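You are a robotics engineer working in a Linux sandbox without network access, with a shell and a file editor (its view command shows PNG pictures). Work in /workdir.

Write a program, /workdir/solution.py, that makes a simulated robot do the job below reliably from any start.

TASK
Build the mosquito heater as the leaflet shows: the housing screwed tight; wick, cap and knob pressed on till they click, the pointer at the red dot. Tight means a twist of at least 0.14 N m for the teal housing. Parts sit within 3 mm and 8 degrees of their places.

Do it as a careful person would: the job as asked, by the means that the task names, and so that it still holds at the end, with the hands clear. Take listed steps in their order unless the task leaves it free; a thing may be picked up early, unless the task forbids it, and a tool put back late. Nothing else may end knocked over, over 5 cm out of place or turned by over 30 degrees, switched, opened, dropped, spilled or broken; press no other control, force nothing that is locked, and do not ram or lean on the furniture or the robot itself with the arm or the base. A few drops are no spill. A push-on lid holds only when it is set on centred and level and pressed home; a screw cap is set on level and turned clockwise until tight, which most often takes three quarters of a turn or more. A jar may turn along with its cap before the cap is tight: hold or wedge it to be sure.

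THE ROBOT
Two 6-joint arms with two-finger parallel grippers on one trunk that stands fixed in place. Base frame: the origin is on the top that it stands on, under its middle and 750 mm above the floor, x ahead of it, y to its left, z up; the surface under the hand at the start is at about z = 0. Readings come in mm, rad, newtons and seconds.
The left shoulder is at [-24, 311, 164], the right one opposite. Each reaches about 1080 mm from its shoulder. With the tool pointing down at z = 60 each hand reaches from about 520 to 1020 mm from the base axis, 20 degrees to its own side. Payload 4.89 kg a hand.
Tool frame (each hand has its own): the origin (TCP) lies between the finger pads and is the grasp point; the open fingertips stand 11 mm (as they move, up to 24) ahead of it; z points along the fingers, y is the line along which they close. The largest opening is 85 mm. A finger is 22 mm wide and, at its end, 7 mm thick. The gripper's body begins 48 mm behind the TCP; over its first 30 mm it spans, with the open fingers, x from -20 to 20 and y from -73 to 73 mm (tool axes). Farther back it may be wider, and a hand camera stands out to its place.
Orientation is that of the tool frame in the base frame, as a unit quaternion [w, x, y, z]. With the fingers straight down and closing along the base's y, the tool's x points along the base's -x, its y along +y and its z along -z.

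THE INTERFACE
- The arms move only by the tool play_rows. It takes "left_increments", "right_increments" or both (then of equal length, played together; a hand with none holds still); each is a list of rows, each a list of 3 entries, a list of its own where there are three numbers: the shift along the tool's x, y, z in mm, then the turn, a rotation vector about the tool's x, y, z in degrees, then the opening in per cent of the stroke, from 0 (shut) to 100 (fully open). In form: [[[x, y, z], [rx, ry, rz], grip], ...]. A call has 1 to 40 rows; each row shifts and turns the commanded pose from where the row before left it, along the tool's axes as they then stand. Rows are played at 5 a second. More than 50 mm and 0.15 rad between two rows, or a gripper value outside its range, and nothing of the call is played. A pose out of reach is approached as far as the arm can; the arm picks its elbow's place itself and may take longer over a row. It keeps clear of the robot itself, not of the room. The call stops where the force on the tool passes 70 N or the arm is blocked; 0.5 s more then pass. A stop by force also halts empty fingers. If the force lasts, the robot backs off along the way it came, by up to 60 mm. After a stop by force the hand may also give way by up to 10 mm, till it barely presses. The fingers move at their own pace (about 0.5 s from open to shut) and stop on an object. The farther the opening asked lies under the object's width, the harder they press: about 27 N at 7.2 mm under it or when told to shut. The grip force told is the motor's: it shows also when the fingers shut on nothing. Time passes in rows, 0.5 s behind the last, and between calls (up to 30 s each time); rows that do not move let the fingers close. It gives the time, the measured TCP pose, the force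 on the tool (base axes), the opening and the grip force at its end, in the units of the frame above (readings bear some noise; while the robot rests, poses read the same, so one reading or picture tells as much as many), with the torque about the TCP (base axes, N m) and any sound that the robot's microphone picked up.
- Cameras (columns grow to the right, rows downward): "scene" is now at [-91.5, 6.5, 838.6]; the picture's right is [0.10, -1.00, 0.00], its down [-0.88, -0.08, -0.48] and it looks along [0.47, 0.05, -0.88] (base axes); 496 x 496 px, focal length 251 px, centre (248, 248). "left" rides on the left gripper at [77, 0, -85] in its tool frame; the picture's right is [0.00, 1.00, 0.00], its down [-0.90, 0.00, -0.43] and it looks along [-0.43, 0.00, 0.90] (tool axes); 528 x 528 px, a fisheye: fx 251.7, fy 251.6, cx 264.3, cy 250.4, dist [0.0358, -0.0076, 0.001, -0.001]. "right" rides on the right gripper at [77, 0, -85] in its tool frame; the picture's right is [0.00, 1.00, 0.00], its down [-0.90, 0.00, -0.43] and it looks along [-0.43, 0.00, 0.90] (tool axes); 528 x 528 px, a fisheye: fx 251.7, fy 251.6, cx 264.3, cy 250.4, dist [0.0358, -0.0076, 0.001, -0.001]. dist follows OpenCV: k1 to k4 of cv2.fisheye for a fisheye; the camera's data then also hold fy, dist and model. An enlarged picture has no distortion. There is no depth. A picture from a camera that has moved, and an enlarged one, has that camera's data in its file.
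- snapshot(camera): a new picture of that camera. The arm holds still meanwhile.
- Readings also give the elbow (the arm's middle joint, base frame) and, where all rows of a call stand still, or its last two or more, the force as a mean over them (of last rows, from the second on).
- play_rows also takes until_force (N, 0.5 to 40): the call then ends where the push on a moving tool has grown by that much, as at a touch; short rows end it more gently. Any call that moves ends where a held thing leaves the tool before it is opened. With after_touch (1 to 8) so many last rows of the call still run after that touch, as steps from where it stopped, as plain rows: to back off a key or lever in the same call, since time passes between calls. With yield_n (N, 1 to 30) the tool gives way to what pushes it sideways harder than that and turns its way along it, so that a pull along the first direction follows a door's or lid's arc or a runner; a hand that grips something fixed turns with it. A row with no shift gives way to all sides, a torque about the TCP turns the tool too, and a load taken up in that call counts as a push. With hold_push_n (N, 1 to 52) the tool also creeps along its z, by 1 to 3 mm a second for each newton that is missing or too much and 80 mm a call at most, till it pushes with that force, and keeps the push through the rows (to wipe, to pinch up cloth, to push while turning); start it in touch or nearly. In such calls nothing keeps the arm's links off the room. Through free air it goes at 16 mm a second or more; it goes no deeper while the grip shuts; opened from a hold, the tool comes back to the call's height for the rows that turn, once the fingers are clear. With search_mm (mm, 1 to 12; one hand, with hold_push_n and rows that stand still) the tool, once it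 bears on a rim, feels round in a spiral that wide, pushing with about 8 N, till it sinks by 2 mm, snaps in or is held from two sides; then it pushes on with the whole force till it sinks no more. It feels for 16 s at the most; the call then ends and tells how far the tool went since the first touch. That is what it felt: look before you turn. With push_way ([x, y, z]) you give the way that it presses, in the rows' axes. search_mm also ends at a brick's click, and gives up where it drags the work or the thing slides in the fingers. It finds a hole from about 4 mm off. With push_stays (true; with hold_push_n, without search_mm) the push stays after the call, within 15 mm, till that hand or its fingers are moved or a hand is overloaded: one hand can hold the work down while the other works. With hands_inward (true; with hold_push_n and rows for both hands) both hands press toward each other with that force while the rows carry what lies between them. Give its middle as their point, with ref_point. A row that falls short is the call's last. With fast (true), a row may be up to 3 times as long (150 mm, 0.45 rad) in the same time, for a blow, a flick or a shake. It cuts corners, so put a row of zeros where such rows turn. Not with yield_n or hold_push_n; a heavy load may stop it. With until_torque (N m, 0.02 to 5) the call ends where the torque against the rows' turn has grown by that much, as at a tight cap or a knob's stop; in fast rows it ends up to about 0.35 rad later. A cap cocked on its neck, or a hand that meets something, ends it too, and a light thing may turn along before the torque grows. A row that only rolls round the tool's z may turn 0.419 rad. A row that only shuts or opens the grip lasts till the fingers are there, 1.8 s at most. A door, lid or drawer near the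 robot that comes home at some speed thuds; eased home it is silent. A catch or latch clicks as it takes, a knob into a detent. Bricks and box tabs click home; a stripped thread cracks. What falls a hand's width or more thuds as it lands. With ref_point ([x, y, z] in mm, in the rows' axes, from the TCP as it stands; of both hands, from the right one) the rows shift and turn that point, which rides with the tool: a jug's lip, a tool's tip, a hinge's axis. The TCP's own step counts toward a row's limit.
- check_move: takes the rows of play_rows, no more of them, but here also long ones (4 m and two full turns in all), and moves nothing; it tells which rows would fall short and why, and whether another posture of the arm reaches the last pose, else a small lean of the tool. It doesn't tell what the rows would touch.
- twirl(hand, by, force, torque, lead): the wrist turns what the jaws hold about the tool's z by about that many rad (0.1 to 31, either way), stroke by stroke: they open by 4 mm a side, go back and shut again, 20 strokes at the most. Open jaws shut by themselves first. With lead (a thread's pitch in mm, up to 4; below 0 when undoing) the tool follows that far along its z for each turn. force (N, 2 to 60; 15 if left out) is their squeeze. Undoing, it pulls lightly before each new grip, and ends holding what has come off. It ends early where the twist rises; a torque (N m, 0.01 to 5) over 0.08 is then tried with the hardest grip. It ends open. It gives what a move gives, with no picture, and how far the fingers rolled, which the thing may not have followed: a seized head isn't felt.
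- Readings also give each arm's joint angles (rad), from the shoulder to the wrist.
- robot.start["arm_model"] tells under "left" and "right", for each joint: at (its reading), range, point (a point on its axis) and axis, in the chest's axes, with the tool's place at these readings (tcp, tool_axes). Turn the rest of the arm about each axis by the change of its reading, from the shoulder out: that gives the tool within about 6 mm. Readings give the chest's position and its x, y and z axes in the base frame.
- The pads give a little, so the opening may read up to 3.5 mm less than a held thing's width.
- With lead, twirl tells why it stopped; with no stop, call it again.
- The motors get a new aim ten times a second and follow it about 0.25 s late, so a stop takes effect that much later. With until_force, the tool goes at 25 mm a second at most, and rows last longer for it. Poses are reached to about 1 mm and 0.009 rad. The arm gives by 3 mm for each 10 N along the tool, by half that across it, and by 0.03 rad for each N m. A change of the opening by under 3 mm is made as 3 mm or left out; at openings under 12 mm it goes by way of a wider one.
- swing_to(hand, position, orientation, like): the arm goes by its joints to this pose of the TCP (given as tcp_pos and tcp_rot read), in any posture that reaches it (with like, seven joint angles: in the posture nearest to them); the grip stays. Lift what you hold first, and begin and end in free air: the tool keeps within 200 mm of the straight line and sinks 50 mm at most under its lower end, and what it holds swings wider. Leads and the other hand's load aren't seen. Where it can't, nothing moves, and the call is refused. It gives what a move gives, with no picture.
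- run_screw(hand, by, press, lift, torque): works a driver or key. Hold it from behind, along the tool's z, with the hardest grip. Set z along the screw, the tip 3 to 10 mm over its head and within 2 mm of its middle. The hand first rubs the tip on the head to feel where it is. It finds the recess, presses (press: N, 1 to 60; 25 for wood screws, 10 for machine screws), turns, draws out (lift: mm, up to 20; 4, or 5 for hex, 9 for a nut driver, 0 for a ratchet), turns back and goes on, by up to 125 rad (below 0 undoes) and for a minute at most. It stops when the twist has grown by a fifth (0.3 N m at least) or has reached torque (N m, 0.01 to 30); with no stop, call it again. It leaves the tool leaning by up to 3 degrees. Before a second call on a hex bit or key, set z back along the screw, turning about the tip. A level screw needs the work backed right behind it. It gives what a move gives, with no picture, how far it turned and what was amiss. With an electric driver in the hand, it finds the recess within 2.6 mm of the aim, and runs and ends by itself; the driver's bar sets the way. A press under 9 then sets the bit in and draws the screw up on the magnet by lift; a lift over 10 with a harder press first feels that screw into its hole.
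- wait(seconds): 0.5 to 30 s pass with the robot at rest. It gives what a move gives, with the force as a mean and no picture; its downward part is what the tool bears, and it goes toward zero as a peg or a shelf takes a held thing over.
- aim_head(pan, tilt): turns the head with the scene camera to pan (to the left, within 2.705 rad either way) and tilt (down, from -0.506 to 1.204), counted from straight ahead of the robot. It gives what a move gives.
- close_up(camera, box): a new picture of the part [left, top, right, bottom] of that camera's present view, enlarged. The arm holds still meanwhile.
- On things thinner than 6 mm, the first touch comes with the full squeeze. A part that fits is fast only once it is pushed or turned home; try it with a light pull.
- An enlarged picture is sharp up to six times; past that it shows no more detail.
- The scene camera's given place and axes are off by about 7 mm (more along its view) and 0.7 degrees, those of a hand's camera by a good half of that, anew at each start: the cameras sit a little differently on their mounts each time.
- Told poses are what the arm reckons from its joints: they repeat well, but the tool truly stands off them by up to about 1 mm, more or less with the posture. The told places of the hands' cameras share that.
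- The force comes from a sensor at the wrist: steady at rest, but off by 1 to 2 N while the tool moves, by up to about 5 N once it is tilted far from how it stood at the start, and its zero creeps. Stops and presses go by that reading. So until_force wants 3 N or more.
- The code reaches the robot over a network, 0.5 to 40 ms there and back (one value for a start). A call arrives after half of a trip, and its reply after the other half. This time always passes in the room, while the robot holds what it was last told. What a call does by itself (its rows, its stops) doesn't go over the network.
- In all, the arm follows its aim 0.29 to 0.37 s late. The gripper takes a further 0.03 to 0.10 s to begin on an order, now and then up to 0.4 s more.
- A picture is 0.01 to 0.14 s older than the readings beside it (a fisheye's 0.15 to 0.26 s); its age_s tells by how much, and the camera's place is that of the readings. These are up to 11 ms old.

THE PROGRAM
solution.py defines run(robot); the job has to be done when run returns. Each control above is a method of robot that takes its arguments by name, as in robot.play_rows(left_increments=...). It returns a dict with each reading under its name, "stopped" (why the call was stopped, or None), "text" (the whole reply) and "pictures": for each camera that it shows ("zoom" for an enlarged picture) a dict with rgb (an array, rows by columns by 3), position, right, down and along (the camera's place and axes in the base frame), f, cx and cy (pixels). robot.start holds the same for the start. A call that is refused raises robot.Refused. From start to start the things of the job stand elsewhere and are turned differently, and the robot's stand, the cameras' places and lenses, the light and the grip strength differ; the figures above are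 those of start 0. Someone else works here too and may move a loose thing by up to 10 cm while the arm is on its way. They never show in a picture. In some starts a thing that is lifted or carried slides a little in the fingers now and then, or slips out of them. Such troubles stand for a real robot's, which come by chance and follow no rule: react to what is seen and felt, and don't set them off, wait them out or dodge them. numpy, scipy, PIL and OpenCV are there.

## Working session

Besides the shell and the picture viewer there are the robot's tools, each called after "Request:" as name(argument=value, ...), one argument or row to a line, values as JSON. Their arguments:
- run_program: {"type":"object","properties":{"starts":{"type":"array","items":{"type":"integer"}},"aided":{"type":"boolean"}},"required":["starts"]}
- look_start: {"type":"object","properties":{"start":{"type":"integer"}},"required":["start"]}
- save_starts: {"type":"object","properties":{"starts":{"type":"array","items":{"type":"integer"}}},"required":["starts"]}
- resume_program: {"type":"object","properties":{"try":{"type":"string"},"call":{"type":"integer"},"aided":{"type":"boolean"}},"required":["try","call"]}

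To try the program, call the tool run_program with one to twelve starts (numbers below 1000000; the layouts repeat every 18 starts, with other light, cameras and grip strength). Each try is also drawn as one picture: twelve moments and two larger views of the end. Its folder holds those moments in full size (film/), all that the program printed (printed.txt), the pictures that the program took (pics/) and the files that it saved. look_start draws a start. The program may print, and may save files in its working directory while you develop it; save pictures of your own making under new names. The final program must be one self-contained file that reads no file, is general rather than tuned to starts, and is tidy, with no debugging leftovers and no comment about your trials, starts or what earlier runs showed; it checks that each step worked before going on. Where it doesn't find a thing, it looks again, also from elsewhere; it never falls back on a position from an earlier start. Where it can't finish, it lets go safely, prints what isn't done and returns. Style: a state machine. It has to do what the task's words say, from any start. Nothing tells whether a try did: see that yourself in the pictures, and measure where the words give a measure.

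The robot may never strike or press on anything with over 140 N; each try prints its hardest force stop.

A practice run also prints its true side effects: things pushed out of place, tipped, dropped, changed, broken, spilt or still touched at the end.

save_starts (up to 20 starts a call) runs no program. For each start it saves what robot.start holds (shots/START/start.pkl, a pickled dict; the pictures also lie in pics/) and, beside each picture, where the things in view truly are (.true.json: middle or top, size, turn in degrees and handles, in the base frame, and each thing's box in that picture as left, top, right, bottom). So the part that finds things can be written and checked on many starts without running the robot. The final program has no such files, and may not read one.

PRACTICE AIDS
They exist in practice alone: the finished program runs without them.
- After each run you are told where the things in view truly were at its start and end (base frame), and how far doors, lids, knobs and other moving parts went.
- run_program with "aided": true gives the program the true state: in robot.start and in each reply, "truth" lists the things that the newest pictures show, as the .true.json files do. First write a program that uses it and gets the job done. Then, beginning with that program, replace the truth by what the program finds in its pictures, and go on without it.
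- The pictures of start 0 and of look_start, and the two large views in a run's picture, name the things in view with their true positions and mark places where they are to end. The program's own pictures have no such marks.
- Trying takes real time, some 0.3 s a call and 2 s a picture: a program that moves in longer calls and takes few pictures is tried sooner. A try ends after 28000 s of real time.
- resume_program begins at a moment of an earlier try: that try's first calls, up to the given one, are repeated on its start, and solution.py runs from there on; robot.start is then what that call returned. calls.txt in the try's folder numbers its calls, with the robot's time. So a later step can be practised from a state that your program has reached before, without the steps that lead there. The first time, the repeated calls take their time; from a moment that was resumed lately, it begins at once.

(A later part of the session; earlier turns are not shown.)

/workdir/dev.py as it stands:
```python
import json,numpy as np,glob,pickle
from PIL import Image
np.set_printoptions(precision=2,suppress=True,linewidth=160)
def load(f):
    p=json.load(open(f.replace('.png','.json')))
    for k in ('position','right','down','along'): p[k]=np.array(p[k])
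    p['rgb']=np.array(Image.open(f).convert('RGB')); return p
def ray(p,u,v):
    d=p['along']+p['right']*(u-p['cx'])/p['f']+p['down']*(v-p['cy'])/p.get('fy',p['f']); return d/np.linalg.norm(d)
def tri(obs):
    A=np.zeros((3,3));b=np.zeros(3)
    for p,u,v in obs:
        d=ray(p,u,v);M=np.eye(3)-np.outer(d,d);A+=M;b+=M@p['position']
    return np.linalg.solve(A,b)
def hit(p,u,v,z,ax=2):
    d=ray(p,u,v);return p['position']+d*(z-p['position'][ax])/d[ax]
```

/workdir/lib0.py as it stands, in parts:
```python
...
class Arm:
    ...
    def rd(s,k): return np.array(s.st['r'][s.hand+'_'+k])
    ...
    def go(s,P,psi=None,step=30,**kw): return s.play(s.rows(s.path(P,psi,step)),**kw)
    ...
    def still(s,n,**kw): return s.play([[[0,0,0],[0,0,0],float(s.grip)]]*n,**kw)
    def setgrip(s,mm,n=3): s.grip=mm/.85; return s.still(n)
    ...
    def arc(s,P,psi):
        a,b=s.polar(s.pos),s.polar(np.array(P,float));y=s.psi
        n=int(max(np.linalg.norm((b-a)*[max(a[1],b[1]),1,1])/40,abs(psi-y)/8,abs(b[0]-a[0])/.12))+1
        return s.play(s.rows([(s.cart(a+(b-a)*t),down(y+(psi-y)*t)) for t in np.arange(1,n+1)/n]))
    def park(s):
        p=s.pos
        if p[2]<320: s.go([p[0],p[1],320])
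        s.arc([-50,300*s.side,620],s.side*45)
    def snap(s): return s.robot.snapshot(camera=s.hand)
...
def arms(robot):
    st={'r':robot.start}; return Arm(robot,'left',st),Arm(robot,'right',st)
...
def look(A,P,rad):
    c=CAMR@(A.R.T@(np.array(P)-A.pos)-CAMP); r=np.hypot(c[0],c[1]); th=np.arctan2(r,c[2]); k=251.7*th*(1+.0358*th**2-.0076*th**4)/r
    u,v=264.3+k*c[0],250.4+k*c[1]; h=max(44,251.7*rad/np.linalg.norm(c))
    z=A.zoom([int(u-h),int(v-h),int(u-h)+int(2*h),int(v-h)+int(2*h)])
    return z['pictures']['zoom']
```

View /workdir/pics/m.png

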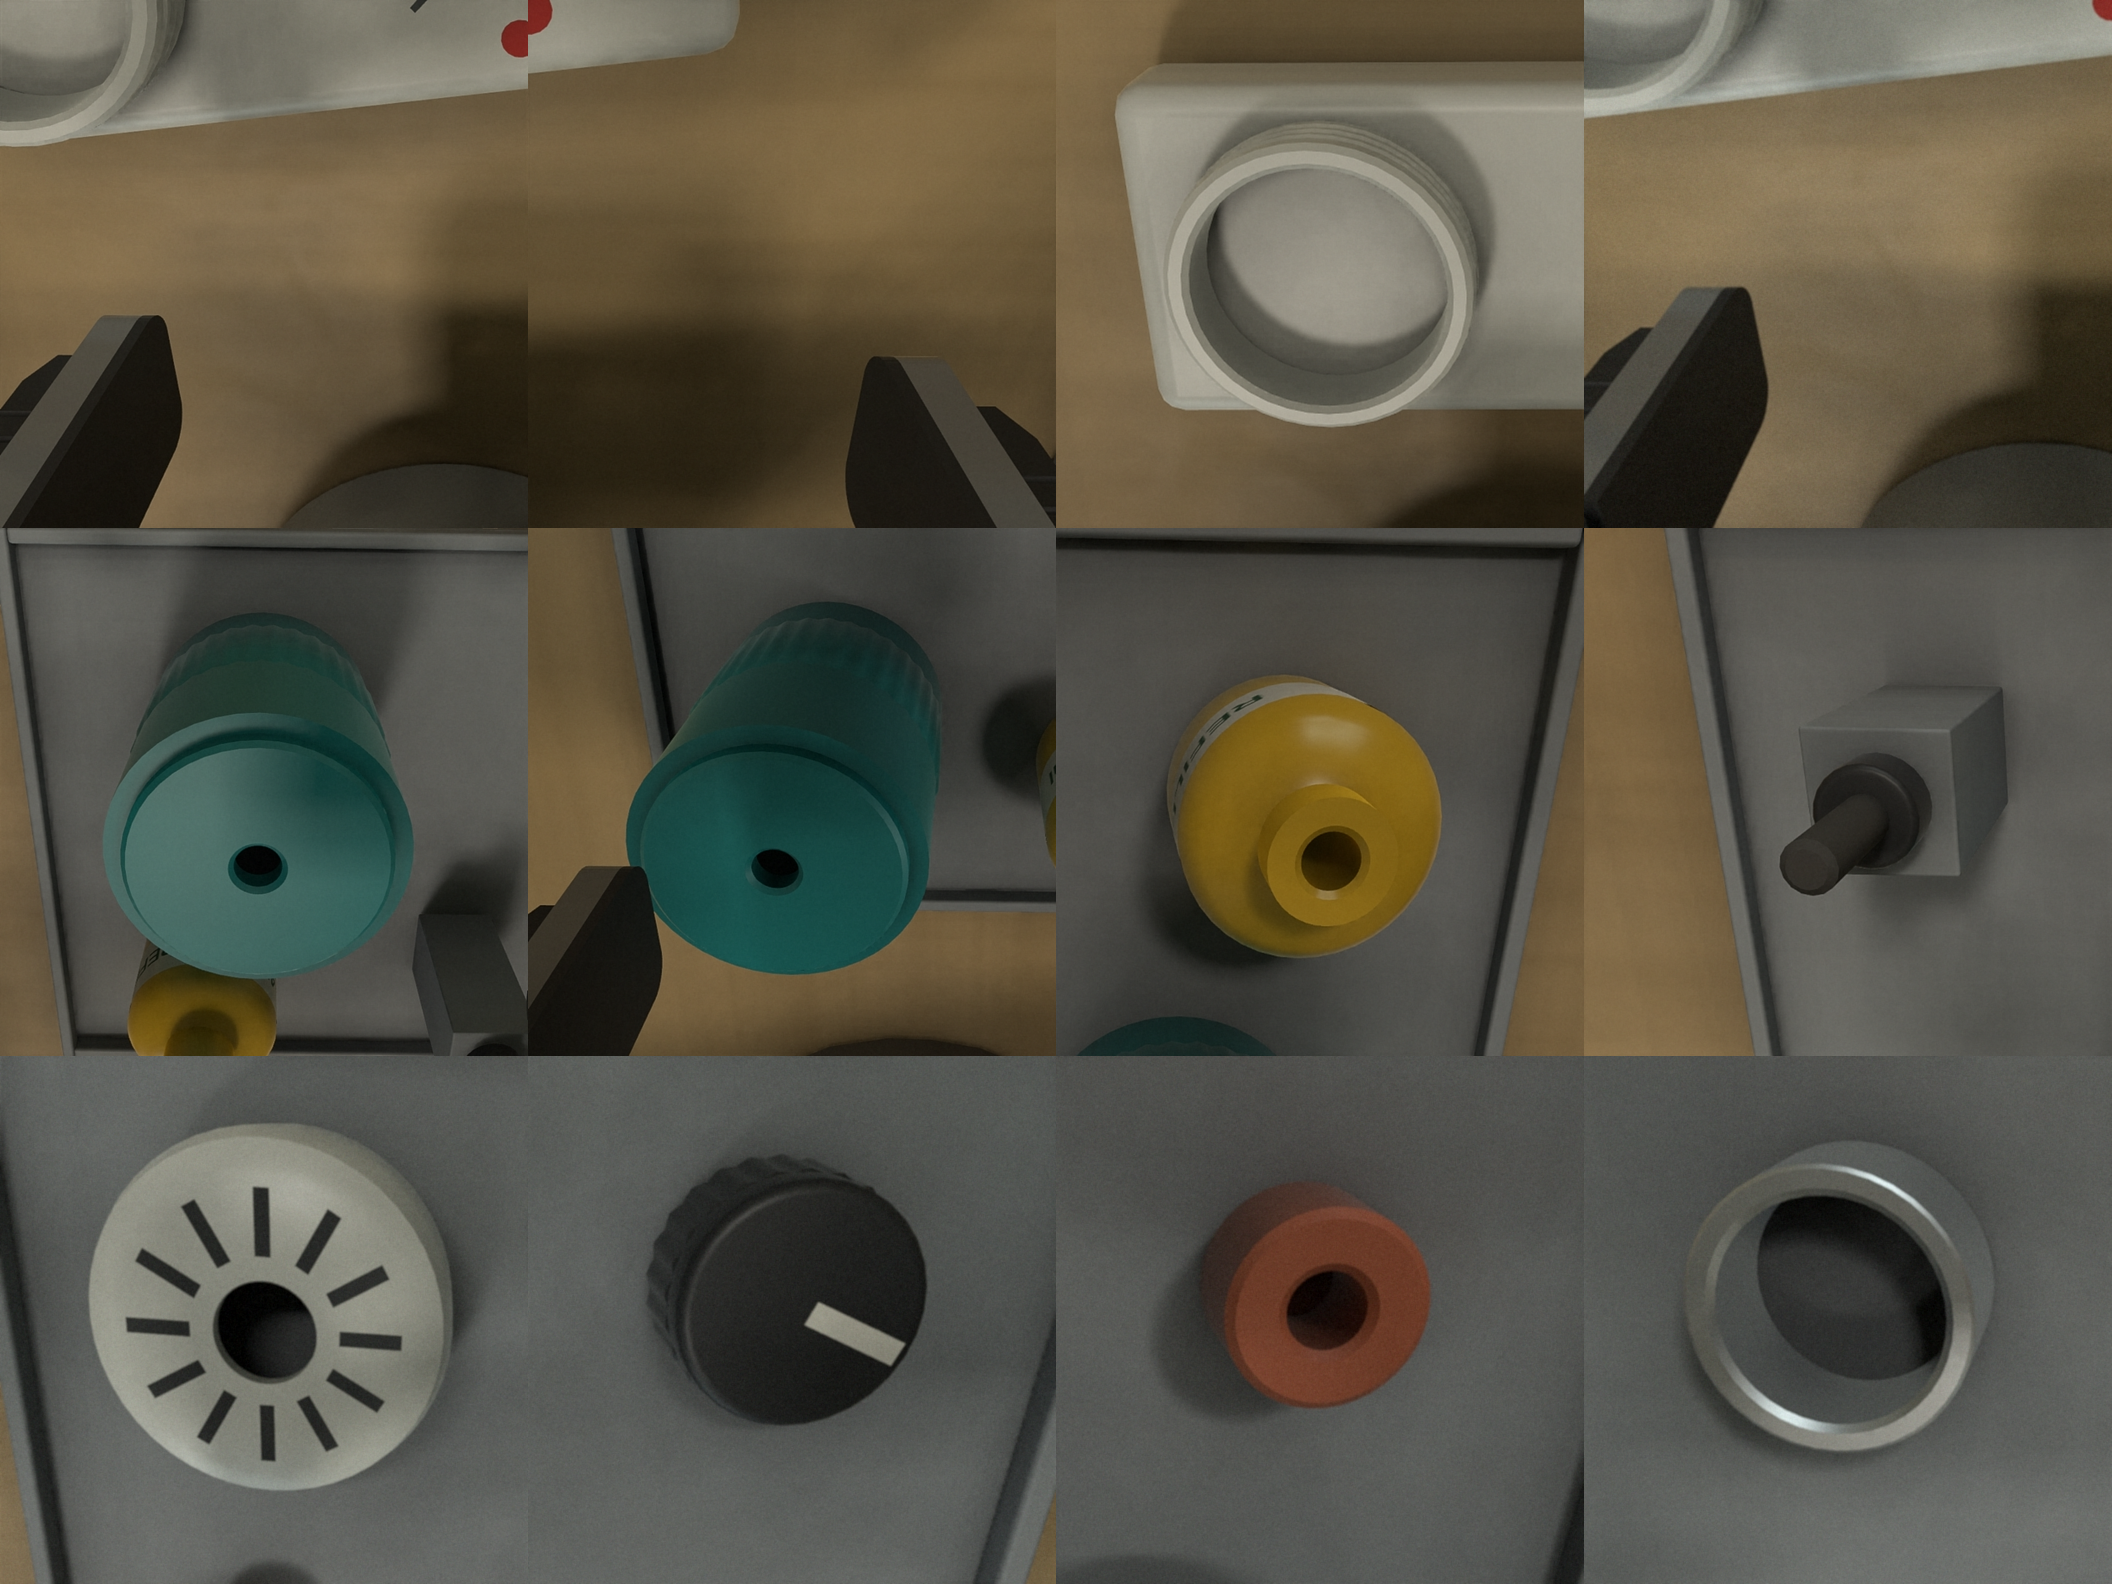

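```bash
cd /workdir; cat > main.py <<'E'
def run(robot):
    L,R=arms(robot)
    L.show=R.show=lambda v=0:0
    TR={}
    def tr(r):
        t=r.get('truth')
        for x in (t['things'] if isinstance(t,dict) else t or []): TR[x['name'].split()[-1]]=x
    tr(robot.start)
    sc=robot.start['pictures']['scene']
    def side(P,s):
        d=np.array(P)-sc['position']; z=d@sc['along'];u,v,h=sc['cx']+sc['f']*(d@sc['right'])/z,sc['cy']+sc['f']*(d@sc['down'])/z,sc['f']/z*s
        r=robot.close_up(camera='scene',box=[int(u-h),int(v-h),int(u+h),int(v+h)]);D.append(('scene','hand',R.pos,R.R,R.rd('grip_width'),dict(r['pictures']['zoom']),{}))
    L.park()
    p=R.pos;R.go([p[0],p[1],340])
    R.arc([150,0,320],0)
    D=[]
    def lk(A,n,P,r):
        z=look(A,P,r);D.append((A.hand,n,A.pos,A.R,A.rd('joint angles'),dict(z),dict(TR)))
    def c(n,d=(0,0,0)): return np.array(TR[n]['centre'])+d
    def footviews(A):
        for z,a in ((200,0),(130,0),(70,0),(125,A.side*90),(125,A.side*180),(125,A.side*250),(200,A.side*180)):
            A.go([*c('foot')[:2],z],a); A.still(1); tr(A.snap()); lk(A,'foot',c('foot'),78)
            if z<126 and a%180==0: lk(A,'collar',c('foot',(0,35,10)),40); lk(A,'dial',c('foot',(0,-40,5)),32)
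            A.go([*c('foot')[:2],130])
        A.go([140,-9,180],0)
    footviews(R)
    R.go([130,200,180],0); lk(R,'over',[60,200,0],190)
    R.go([60,200,180],-90); lk(R,'over',[60,200,0],190)
    R.go([60,130,150],-135)
    side([60,130,230],130)
    R.go([60,130,150],-45)
    for w in (85,40,0):
        R.setgrip(w,5);side([60,130,200],95)
    R.setgrip(85,5)
    for P,a in (([75,217,115],0),([70,200,125],-90),([70,200,125],-180),([-10,200,125],-180),([40,200,125],-250)):
        R.go(P,a);R.still(1);tr(R.snap());lk(R,'housing',c('housing',(0,0,8)),55);lk(R,'refill',c('refill'),40);lk(R,'wick',c('wick',(0,0,20)),30)
    R.go([130,200,180],0);R.go([150,0,320],0);R.park()
    L.arc([150,0,320],0)
    footviews(L)
    L.go([130,-200,180],0); lk(L,'over',[60,-200,0],190)
    L.go([60,-200,180],0); lk(L,'over',[60,-200,0],190)
    for P,a in (([50,-230,80],0),([130,-230,60],0),([50,-200,70],90),([50,-220,80],180),([0,-220,70],180)):
        L.go(P,a);L.still(1);tr(L.snap());lk(L,'cap',c('cap'),42);lk(L,'knob',c('knob'),22);lk(L,'ring',c('ring'),22);lk(L,'shield',c('shield'),25)
    pickle.dump(D,open('views.pkl','wb'))
E
cat lib0.py main.py > solution.py
```

```text
(no output)
```

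Request:
run_program(
  starts=[15],
  aided=true,
)

```text
start 15: the program ran to its end; ended at 152 s after 172 calls; force stops 0; side effects: none; picture: runs/008_start15/film.png
truly, at the start (base frame, mm): heater foot middle [142.0, -22.0, 19.0], turned -91.0 degrees; yellow refill middle [12.0, 227.0, 33.0], turned -96.0 degrees; clay heating ring middle [13.0, -197.0, 13.0], turned -87.0 degrees; heat shield middle [18.0, -272.0, 14.0], turned -87.0 degrees; wick middle [4.0, 153.0, 48.0], turned -96.0 degrees; teal housing middle [85.0, 204.0, 42.0], turned -96.0 degrees; vented cap middle [89.0, -203.0, 20.0], turned -87.0 degrees; timer knob middle [93.0, -278.0, 13.0], turned -17.0 degrees; heater leaflet middle [310.0, -10.0, 133.0], turned -90.0 degrees; laundry tray middle [560.0, -10.0, 20.0], turned -90.0 degrees; yellow long-sleeved t-shirt middle [565.0, -156.0, 24.0], its own corners (two of the hem, then the upper outer ends) [[627.0, -116.0, 9.0], [631.0, -156.0, 6.0], [601.0, -235.0, 8.0], [488.0, -148.0, 6.0]], the middle of its top edge [589.0, -238.0, 6.0], 18% lying open; folded teal t-shirt middle [305.0, -598.0, 31.0], turned -89.0 degrees; folded teal t-shirt middle [314.0, -593.0, 10.0], turned -91.0 degrees; red t-shirt middle [552.0, 140.0, 23.0], its own corners (two of the hem, then the upper outer ends) [[636.0, 108.0, 7.0], [553.0, 95.0, 26.0], [521.0, 188.0, 6.0], [629.0, 24.0, 6.0]], the middle of its top edge [461.0, 146.0, 8.0], 25% lying open
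truly, at the end (base frame, mm): heater foot middle [142.0, -22.0, 19.0], turned -91.0 degrees; yellow refill middle [12.0, 227.0, 33.0], turned -96.0 degrees; clay heating ring middle [13.0, -197.0, 13.0], turned -87.0 degrees; heat shield middle [18.0, -272.0, 14.0], turned -87.0 degrees; wick middle [4.0, 153.0, 48.0], turned -96.0 degrees; teal housing middle [85.0, 204.0, 42.0], turned -96.0 degrees; vented cap middle [89.0, -203.0, 20.0], turned -87.0 degrees; timer knob middle [93.0, -278.0, 13.0], turned -17.0 degrees; heater parts tray middle [56.0, -235.0, 6.0], turned -87.0 degrees; heater leaflet middle [310.0, -10.0, 133.0], turned -90.0 degrees; refill tray middle [48.0, 188.0, 27.0], turned -96.0 degrees
```

```bash
cd /workdir; cp $(ls -d runs/*_start15 | tail -1)/views.pkl v15.pkl; python3 - <<'E'
from dev import *
import cv2
D=pickle.load(open('v15.pkl','rb'))
ims=[]
for k,d in enumerate([d for d in D if d[1]=='hand']):
    p=d[5];P,R=d[2],d[3]
    a,z=np.meshgrid(np.arange(-125,125,.5),np.arange(-200,50,.5))
    X=P+a[...,None]*R[:,0 if k==0 else 1]+z[...,None]*R[:,2]-p['position']
    u=p['cx']+p['f']*(X@p['right'])/(X@p['along']);v=p['cy']+p['f']*(X@p['down'])/(X@p['along'])
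    im=cv2.remap((255*(p['rgb']/255)**.6).astype('uint8'),u.astype('f4'),v.astype('f4'),1)
    for t in range(-120,121,20): im[::4,250+2*t]=(255,0,0) if t else (0,255,0)
    for t in range(-180,41,20): im[400+2*t,::4]=(255,0,0) if t else (0,255,0)
    ims.append(im)
o=[cv2.resize(d[5]['rgb'],(500,500)) for d in D if d[1]=='over'][1:]+[cv2.resize([d for d in D if d[1]=='dial'][0][5]['rgb'],(500,500))]
Image.fromarray(np.vstack([np.hstack(ims),np.hstack(o)])).save('pics/m.png')
E
```

```text
(no output)
```

View /workdir/pics/m.png

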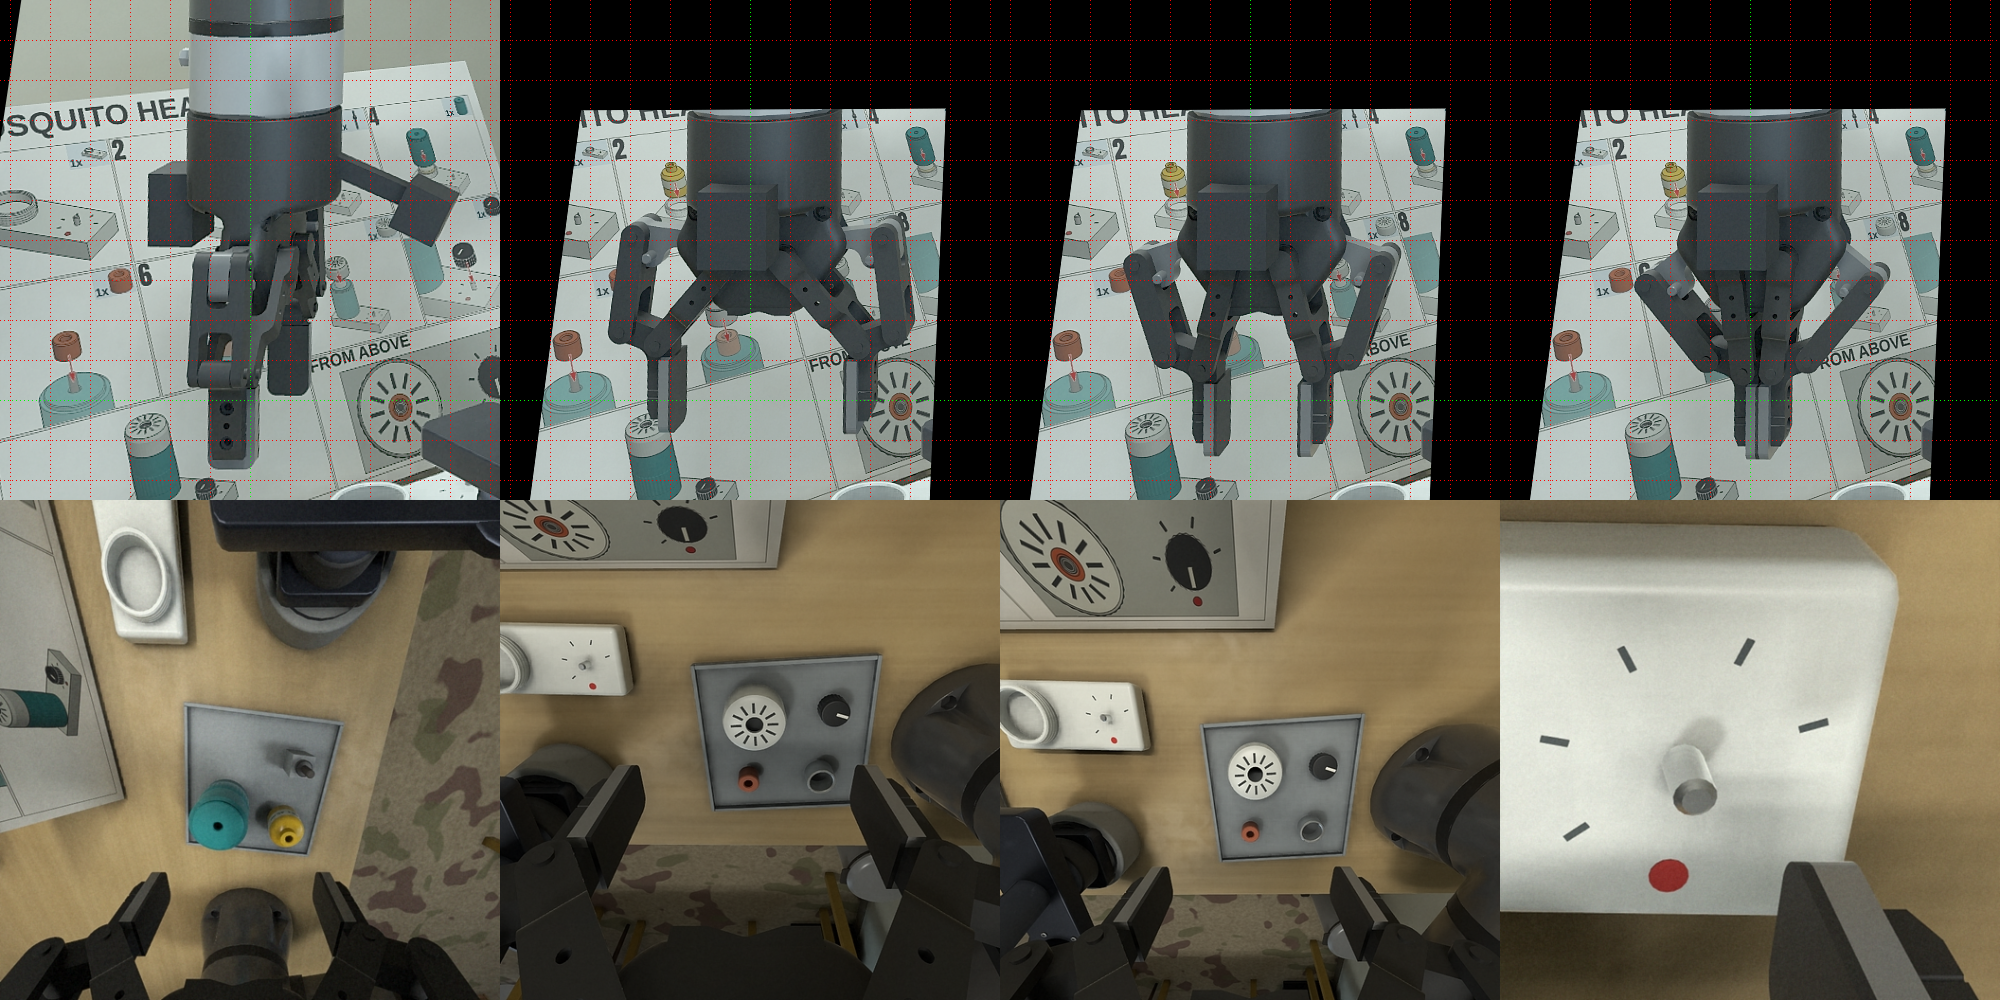

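```bash
cd /workdir; cat > cal0.py <<'E'
from dev import *
import cv2
from scipy.optimize import least_squares
from scipy.spatial.transform import Rotation as Rot
D=pickle.load(open('v15.pkl','rb'))
def cam(p,c):
    A=np.array([p['right'],p['down'],p['along']]).T
    return p['position']+A@c[:3],A@Rot.from_rotvec(np.radians(c[3:6])).as_matrix()
def proj(p,c,X):
    C,A=cam(p,c);Y=(X-C)@A;return p['f']*Y[...,:2]/Y[...,2:]+[p['cx']-.5,p['cy']-.5]
CAL={}
if __name__=='__main__':
  for hand in ('right','left'):
    obs=[]
    for d in D:
        if d[0]!=hand or d[1] not in('foot','dial'):continue
        p=d[5];im=cv2.GaussianBlur(p['rgb'].astype('f4'),(0,0),.7)
        red=(im[...,0]>1.6*im[...,1])&(im[...,0]>60)&(im[...,2]>.7*im[...,1])
        n,l,st,ce=cv2.connectedComponentsWithStats(red.astype('u1'))
        k=min([k for k in range(1,n) if st[k,4]>50],key=lambda k:np.linalg.norm(hit(p,*ce[k],24)[:2]-[120,-62]));dot=ce[k];W=hit(p,*dot,24)
        g=im.mean(2);bg=cv2.morphologyEx(g,cv2.MORPH_CLOSE,np.ones((21,21)))
        n,l,st,ce=cv2.connectedComponentsWithStats((g<.68*bg).astype('u1'))
        pts=[dot]
        for a in (50,100,150,200,250):
            t=np.radians(179-a*1.03);E=W+[22+22*np.cos(t),22*np.sin(t),0]
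            k=min(range(1,n),key=lambda k:np.linalg.norm(hit(p,*ce[k],24)-E))
            pts.append(ce[k] if np.linalg.norm(hit(p,*ce[k],24)-E)<4 else [np.nan]*2)
        obs.append((p,np.array(pts)))
    X0=np.nanmean([[hit(p,*q,24) for q in pts] for p,pts in obs],0)
    def res(x): return np.nan_to_num(np.concatenate([((proj(p,x[:6],x[6:].reshape(-1,3))-pts)/p['f']*np.linalg.norm(p['position']-X0[0])).ravel() for p,pts in obs]+[x[:3]/400,x[3:6]/40]))
    s=least_squares(res,np.r_[np.zeros(6),X0.ravel()]);X=s.x[6:].reshape(-1,3)
    print(hand,s.x[:6],X[:,2]);print(s.fun[:-6].reshape(len(obs),6,2).mean(1).T)
    c=least_squares(lambda c:np.linalg.norm(X[1:,:2]-c[:2],axis=1)-c[2],[140,-60,22]).x;print(c,np.linalg.norm(X[0,:2]-c[:2]),np.degrees(np.arctan2(*(X[:,:2]-c[:2]).T[::-1]))+91)
    CAL[hand]=(s.x[:6],X)
  pickle.dump(CAL,open('cal15.pkl','wb'))
E
python3 cal0.py
```

```text
/workdir/cal0.py:29: RuntimeWarning: Mean of empty slice
  X0=np.nanmean([[hit(p,*q,24) for q in pts] for p,pts in obs],0)
Traceback (most recent call last):
  File "/workdir/cal0.py", line 31, in <module>
    s=least_squares(res,np.r_[np.zeros(6),X0.ravel()]);X=s.x[6:].reshape(-1,3)
ValueError: Initial guess is outside of provided bounds
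```

```bash
cd /workdir; python3 - <<'E'
from cal0 import *
d=[d for d in D if d[1]=='dial'][0];p=d[5]
for q in ((168,375),(75,331),(54,240),(127,159),(244,151),(313,225)): print(hit(p,*(np.array(q)*528/500),24), p['rgb'][int(q[1]*1.056),int(q[0]*1.056)])
E
sed -i 's/(im\[...,2\]>.7\*im\[...,1\])/(im[...,2]>.75*im[...,1])/; s/-E)<4/-E)<7/' cal0.py; python3 cal0.py
```

```text
[120.14 -53.6   24.  ] [136  45  41]
[127.54 -40.34  24.  ] [90 95 94]
[141.82 -36.94  24.  ] [91 96 98]
[153.54 -45.67  24.  ] [78 83 81]
[154.61 -60.26  24.  ] [78 83 83]
[143.94 -70.4   24.  ] [85 95 91]
right [ 15.39  -4.54 -12.05  -0.05  -3.18   6.42] [   19.94    19.92    19.98 -2734.71    19.91    19.88]
[[-0.07  0.12 -0.05 -0.    0.   -0.05  0.    0.02  0.02]
 [ 0.02  0.03  0.01  0.02 -0.08  0.02  0.07 -0.11  0.02]]
[-202.12 -195.33  368.42] 346.22107861408483 [114.24 115.56 114.82 -84.83 110.35 109.58]
left [-0.09 -2.43  8.19  0.01  0.34 -1.08] [15.69 15.66 15.65 15.68 15.68 15.69]
[[ 0.01 -0.01  0.02  0.04 -0.15 -0.06 -0.07  0.14  0.07]
 [-0.11  0.02 -0.08 -0.02  0.03  0.    0.01  0.11  0.04]]
[142.95 -63.74  19.09] 20.136494586172653 [-88.89 221.15 171.12 121.07  71.01  21.02]
```

```bash
cd /workdir; sed -i 's/t=np.radians(179-a\*1.03);E=W+\[22+22\*np.cos(t),22\*np.sin(t),0\]/t=np.radians(179-a);E=W+[20+19*np.cos(t),19*np.sin(t),0]/; s/\[x\[:3\]\/400,x\[3:6\]\/40\]/[x[:3]\/400,x[3:6]\/40,x[8:9]-25]/; s/-E)<7/-E)<4/' cal0.py; python3 cal0.py
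cat > prof.py <<'E'
from cal0 import *
from scipy.optimize import minimize
CAL=pickle.load(open('cal15.pkl','rb'))
def tensor(p,s):
    im=cv2.GaussianBlur(np.sqrt(p['rgb'].astype('f4')+4),(0,0),s);gx=cv2.Sobel(im,-1,1,0)/8*s;gy=cv2.Sobel(im,-1,0,1)/8*s
    a,b,c=(gx*gx).sum(2),(gy*gy).sum(2),(gx*gy).sum(2);t=a+b
    return np.dstack([a-b,2*c])/(np.sqrt(t+1e-9)*(np.sqrt(t)+.4))[...,None]
def sc(V,xy,r,z,k=0):
    t=np.arange(48)*np.pi/24;out=0
    r=np.ravel(r)[:,None];z=np.ravel(z)[:,None]
    for p,c,T in V:
        f=lambda t:proj(p,c,np.stack([xy[0]+r*np.cos(t),xy[1]+r*np.sin(t),z+0*t],-1))
        u=f(t);d=f(t+1e-3)-u;a=2*np.arctan2(d[...,0],-d[...,1])
        S=cv2.remap(T[k],u[...,0].astype('f4'),u[...,1].astype('f4'),1)
        out=out+(S[...,0]*np.cos(a)+S[...,1]*np.sin(a)).mean(1)
    return out/len(V)
from scipy.ndimage import maximum_filter
for n,hand,xy,rm,zm in (('collar','right',(142,12),29,37),('dial','right',(142,-63),5,36),('housing','right',(85,204),31,80),('refill','right',(12,227),22,61),('wick','right',(4,153),9,88),('cap','left',(89,-203),31,35),('knob','left',(93,-278),16,21),('ring','left',(13,-197),13,21),('shield','left',(18,-272),17,23)):
    V=[(d[5],CAL[hand][0],[tensor(d[5],s) for s in (1.,2.5)]) for d in D if d[0]==hand and (d[1]==n or d[1]=='foot' and n in('collar','dial'))]
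    r,z=np.meshgrid(np.arange(2,rm,.5),np.arange(zm-3,zm+3.1,1))
    G=[(xy[0]+i,xy[1]+j) for i in np.arange(-2.5,2.6,.5) for j in np.arange(-2.5,2.6,.5)]
    xy=max(G,key=lambda q:sc(V,q,r,z,1).max());k=sc(V,xy,r,z,1).argmax()
    x=minimize(lambda x:-sc(V,x[:2]+xy,x[2]+r.flat[k],x[3]+z.flat[k],1)[0],np.zeros(4),method='Nelder-Mead',options=dict(initial_simplex=np.vstack([np.zeros(4),np.eye(4)*.3]))).x;xy=x[:2]+xy
    r,z=np.meshgrid(np.arange(1.5,rm,.1),np.arange(0,zm+4,.2))
    S=np.concatenate([sc(V,xy,r[i:i+20],z[i:i+20]) for i in range(0,len(r),20)]).reshape(r.shape)
    pk=(S==maximum_filter(S,(7,7)))&(S>.06)
    print(n,xy,' '.join('(%.1f,%.1f:%.2f)'%t for t in sorted(zip(r[pk],z[pk],S[pk]),key=lambda t:-t[2])[:11]))
E
python3 prof.py
```

```text
right [ 14.16  -2.52 -16.73  -0.04  -2.82   5.62] [25.   24.98 25.   24.91 24.91 24.94]
collar [146.11  10.33] (22.1,32.4:0.52) (20.3,34.0:0.40) (20.2,22.0:0.38) (19.4,20.2:0.37) (26.0,24.8:0.37) (25.1,26.6:0.36) (19.3,22.8:0.36) (20.0,16.8:0.36) (17.9,19.8:0.35) (18.7,24.6:0.34) (24.8,24.4:0.34)
dial [140.52 -60.31] (2.9,35.6:0.19) (2.9,38.6:0.12) (1.8,29.0:0.08) (4.0,34.2:0.08)
housing [ 84.71 201.93] (4.6,76.2:0.36) (5.3,77.0:0.30) (26.9,76.0:0.30) (25.2,76.4:0.28) (25.6,77.2:0.28) (24.5,77.8:0.28) (3.5,74.0:0.27) (28.8,73.0:0.25) (25.5,72.2:0.21) (24.3,69.2:0.18) (30.9,70.4:0.17)
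refill [ 14.39 229.23] (19.0,37.6:0.15) (20.1,34.4:0.15) (19.6,36.2:0.15) (15.0,48.8:0.14) (17.4,42.2:0.14) (18.5,38.8:0.14) (21.3,48.4:0.13) (14.9,51.2:0.13) (14.4,49.8:0.13) (14.5,47.6:0.12) (21.9,47.2:0.12)
wick [  1.87 151.58] (1.6,89.8:0.11) (2.7,41.2:0.10) (1.8,37.6:0.09) (1.5,38.6:0.09) (7.3,36.6:0.09) (3.2,39.8:0.08) (7.8,38.6:0.08) (8.1,17.6:0.07) (7.0,34.8:0.07) (3.7,40.2:0.07) (6.2,36.8:0.07)
cap [  91.62 -205.19] (8.1,24.0:0.21) (27.5,26.4:0.17) (7.1,22.6:0.17) (6.2,27.0:0.16) (5.4,26.0:0.16) (28.5,21.6:0.16) (26.0,32.0:0.16) (29.5,24.4:0.15) (9.0,27.4:0.15) (30.2,23.8:0.15) (5.0,25.2:0.15)
knob [  90.98 -275.77] (12.4,16.4:0.20) (12.2,18.2:0.14) (8.4,12.4:0.14) (9.4,13.6:0.13) (8.9,12.6:0.13) (7.2,10.6:0.12) (7.8,11.0:0.12) (2.4,23.4:0.11) (14.2,1.4:0.10) (12.6,0.0:0.10) (13.4,0.4:0.10)
ring [  14.91 -199.49] (4.0,12.8:0.22) (4.8,13.0:0.21) (10.5,13.0:0.19) (7.4,17.8:0.17) (10.1,10.8:0.17) (10.1,14.8:0.17) (9.5,11.6:0.17) (5.9,13.8:0.16) (5.5,14.4:0.16) (5.5,10.8:0.16) (5.9,12.8:0.15)
shield [  19.54 -271.98] (13.0,15.6:0.25) (13.7,16.4:0.24) (13.7,15.2:0.23) (10.7,17.2:0.17) (10.4,16.0:0.17) (14.7,15.6:0.17) (9.7,12.8:0.16) (11.2,16.4:0.16) (10.5,20.0:0.16) (9.7,18.4:0.16) (10.8,14.0:0.15)Traceback (most recent call last):
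  File "/workdir/cal0.py", line 32, in <module>
    print(hand,s.x[:6],X[:,2]);print(s.fun[:-6].reshape(len(obs),6,2).mean(1).T)
                                     ~~~~~~~~~~~~~~~~~~^^^^^^^^^^^^^^
ValueError: cannot reshape array of size 109 into shape (9,6,2)
```

```bash
cd /workdir; sed -i 's/x\[:3\]\/400,x\[3:6\]\/40/x[:3]\/20,x[3:6]\/1.5/; s/s.fun\[:-6\]/s.fun[:-7]/' cal0.py; python3 cal0.py; python3 prof.py
```

```text
right [  5.16  -3.51 -16.49  -0.04  -0.18  -0.04] [24.97 24.94 24.98 24.9  24.9  24.91]
[[-0.13  0.13 -0.04  0.04  0.05 -0.09 -0.03 -0.06  0.13]
 [-0.02  0.09 -0.02  0.   -0.12  0.07  0.14 -0.16  0.02]]
[140.9  -61.76  19.06] 20.097612005668662 [269.84 219.88 169.86 119.82  69.74  19.7 ]
left [ 1.28  1.7   0.1   0.04 -0.11 -0.07] [25.   24.97 24.97 25.   25.01 25.01]
[[ 0.02 -0.01  0.01  0.03 -0.16 -0.05 -0.06  0.17  0.04]
 [-0.12 -0.02 -0.07 -0.    0.04 -0.    0.01  0.12  0.06]]
[142.18 -63.66  19.06] 20.102713772281597 [270.   220.03 170.   119.96  69.9   19.9 ]
collar [142.19  12.28] (21.0,36.4:0.63) (21.5,38.0:0.62) (23.7,38.2:0.54) (24.3,36.8:0.51) (23.1,33.4:0.48) (22.2,34.2:0.45) (20.8,25.8:0.42) (22.9,35.8:0.42) (22.3,40.8:0.41) (18.8,25.6:0.41) (19.1,21.8:0.41)
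dial [140.87 -61.7 ] (3.0,33.8:0.75) (1.9,35.0:0.56) (3.1,25.0:0.21) (4.9,29.0:0.20) (4.9,26.6:0.18) (2.5,23.2:0.16)
housing [ 85.23 204.17] (4.4,79.6:0.83) (5.4,80.8:0.69) (29.1,76.6:0.64) (25.4,79.8:0.49) (3.6,77.6:0.47) (24.3,80.6:0.45) (27.0,79.2:0.37) (26.0,77.8:0.33) (25.5,77.0:0.32) (29.3,6.2:0.22) (28.6,4.2:0.21)
refill [ 11.94 227.37] (4.1,61.0:0.80) (5.2,62.2:0.60) (9.0,62.0:0.55) (20.4,41.6:0.52) (20.3,43.2:0.47) (20.2,23.0:0.26) (18.0,49.6:0.25) (9.0,52.0:0.24) (20.2,35.0:0.21) (20.1,6.6:0.20) (20.4,29.4:0.19)
wick [  3.81 152.46] (3.5,88.0:0.56) (7.2,63.8:0.41) (2.5,89.2:0.32) (7.5,54.8:0.31) (3.6,64.2:0.23) (3.6,82.8:0.14) (3.6,79.8:0.14) (8.9,58.4:0.14) (3.6,78.4:0.14) (3.6,84.4:0.13) (3.6,82.0:0.13)
cap [  89.9  -204.38] (8.0,36.0:0.83) (27.6,33.4:0.65) (7.6,33.4:0.43) (11.4,36.0:0.36) (29.1,5.8:0.19) (29.3,7.6:0.16) (29.1,28.6:0.16) (29.3,9.4:0.15) (29.3,11.0:0.14) (29.3,12.8:0.14) (30.0,8.8:0.13)
knob [  94.27 -279.49] (13.1,21.8:0.51) (13.9,6.0:0.31) (14.0,17.6:0.20) (12.0,3.2:0.20) (10.7,1.6:0.17) (13.1,2.4:0.17) (15.4,19.2:0.16) (9.6,0.2:0.15) (11.4,1.0:0.15) (12.5,15.4:0.13) (12.3,0.0:0.13)
ring [  14.07 -198.78] (4.3,21.0:0.71) (5.3,22.0:0.58) (11.0,21.0:0.55) (10.0,22.0:0.45) (11.0,5.8:0.26) (2.5,17.0:0.17) (10.0,3.6:0.16) (9.5,24.8:0.14) (9.2,17.6:0.13) (2.6,23.6:0.13) (3.7,17.8:0.13)
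shield [  18.46 -273.41] (12.1,23.6:0.44) (14.6,23.8:0.37) (12.9,22.2:0.30) (13.4,25.4:0.23) (10.2,26.8:0.21) (11.0,20.6:0.18) (14.2,5.4:0.17) (13.8,4.6:0.17) (9.9,25.6:0.16) (11.5,7.6:0.16) (9.7,20.0:0.15)
```

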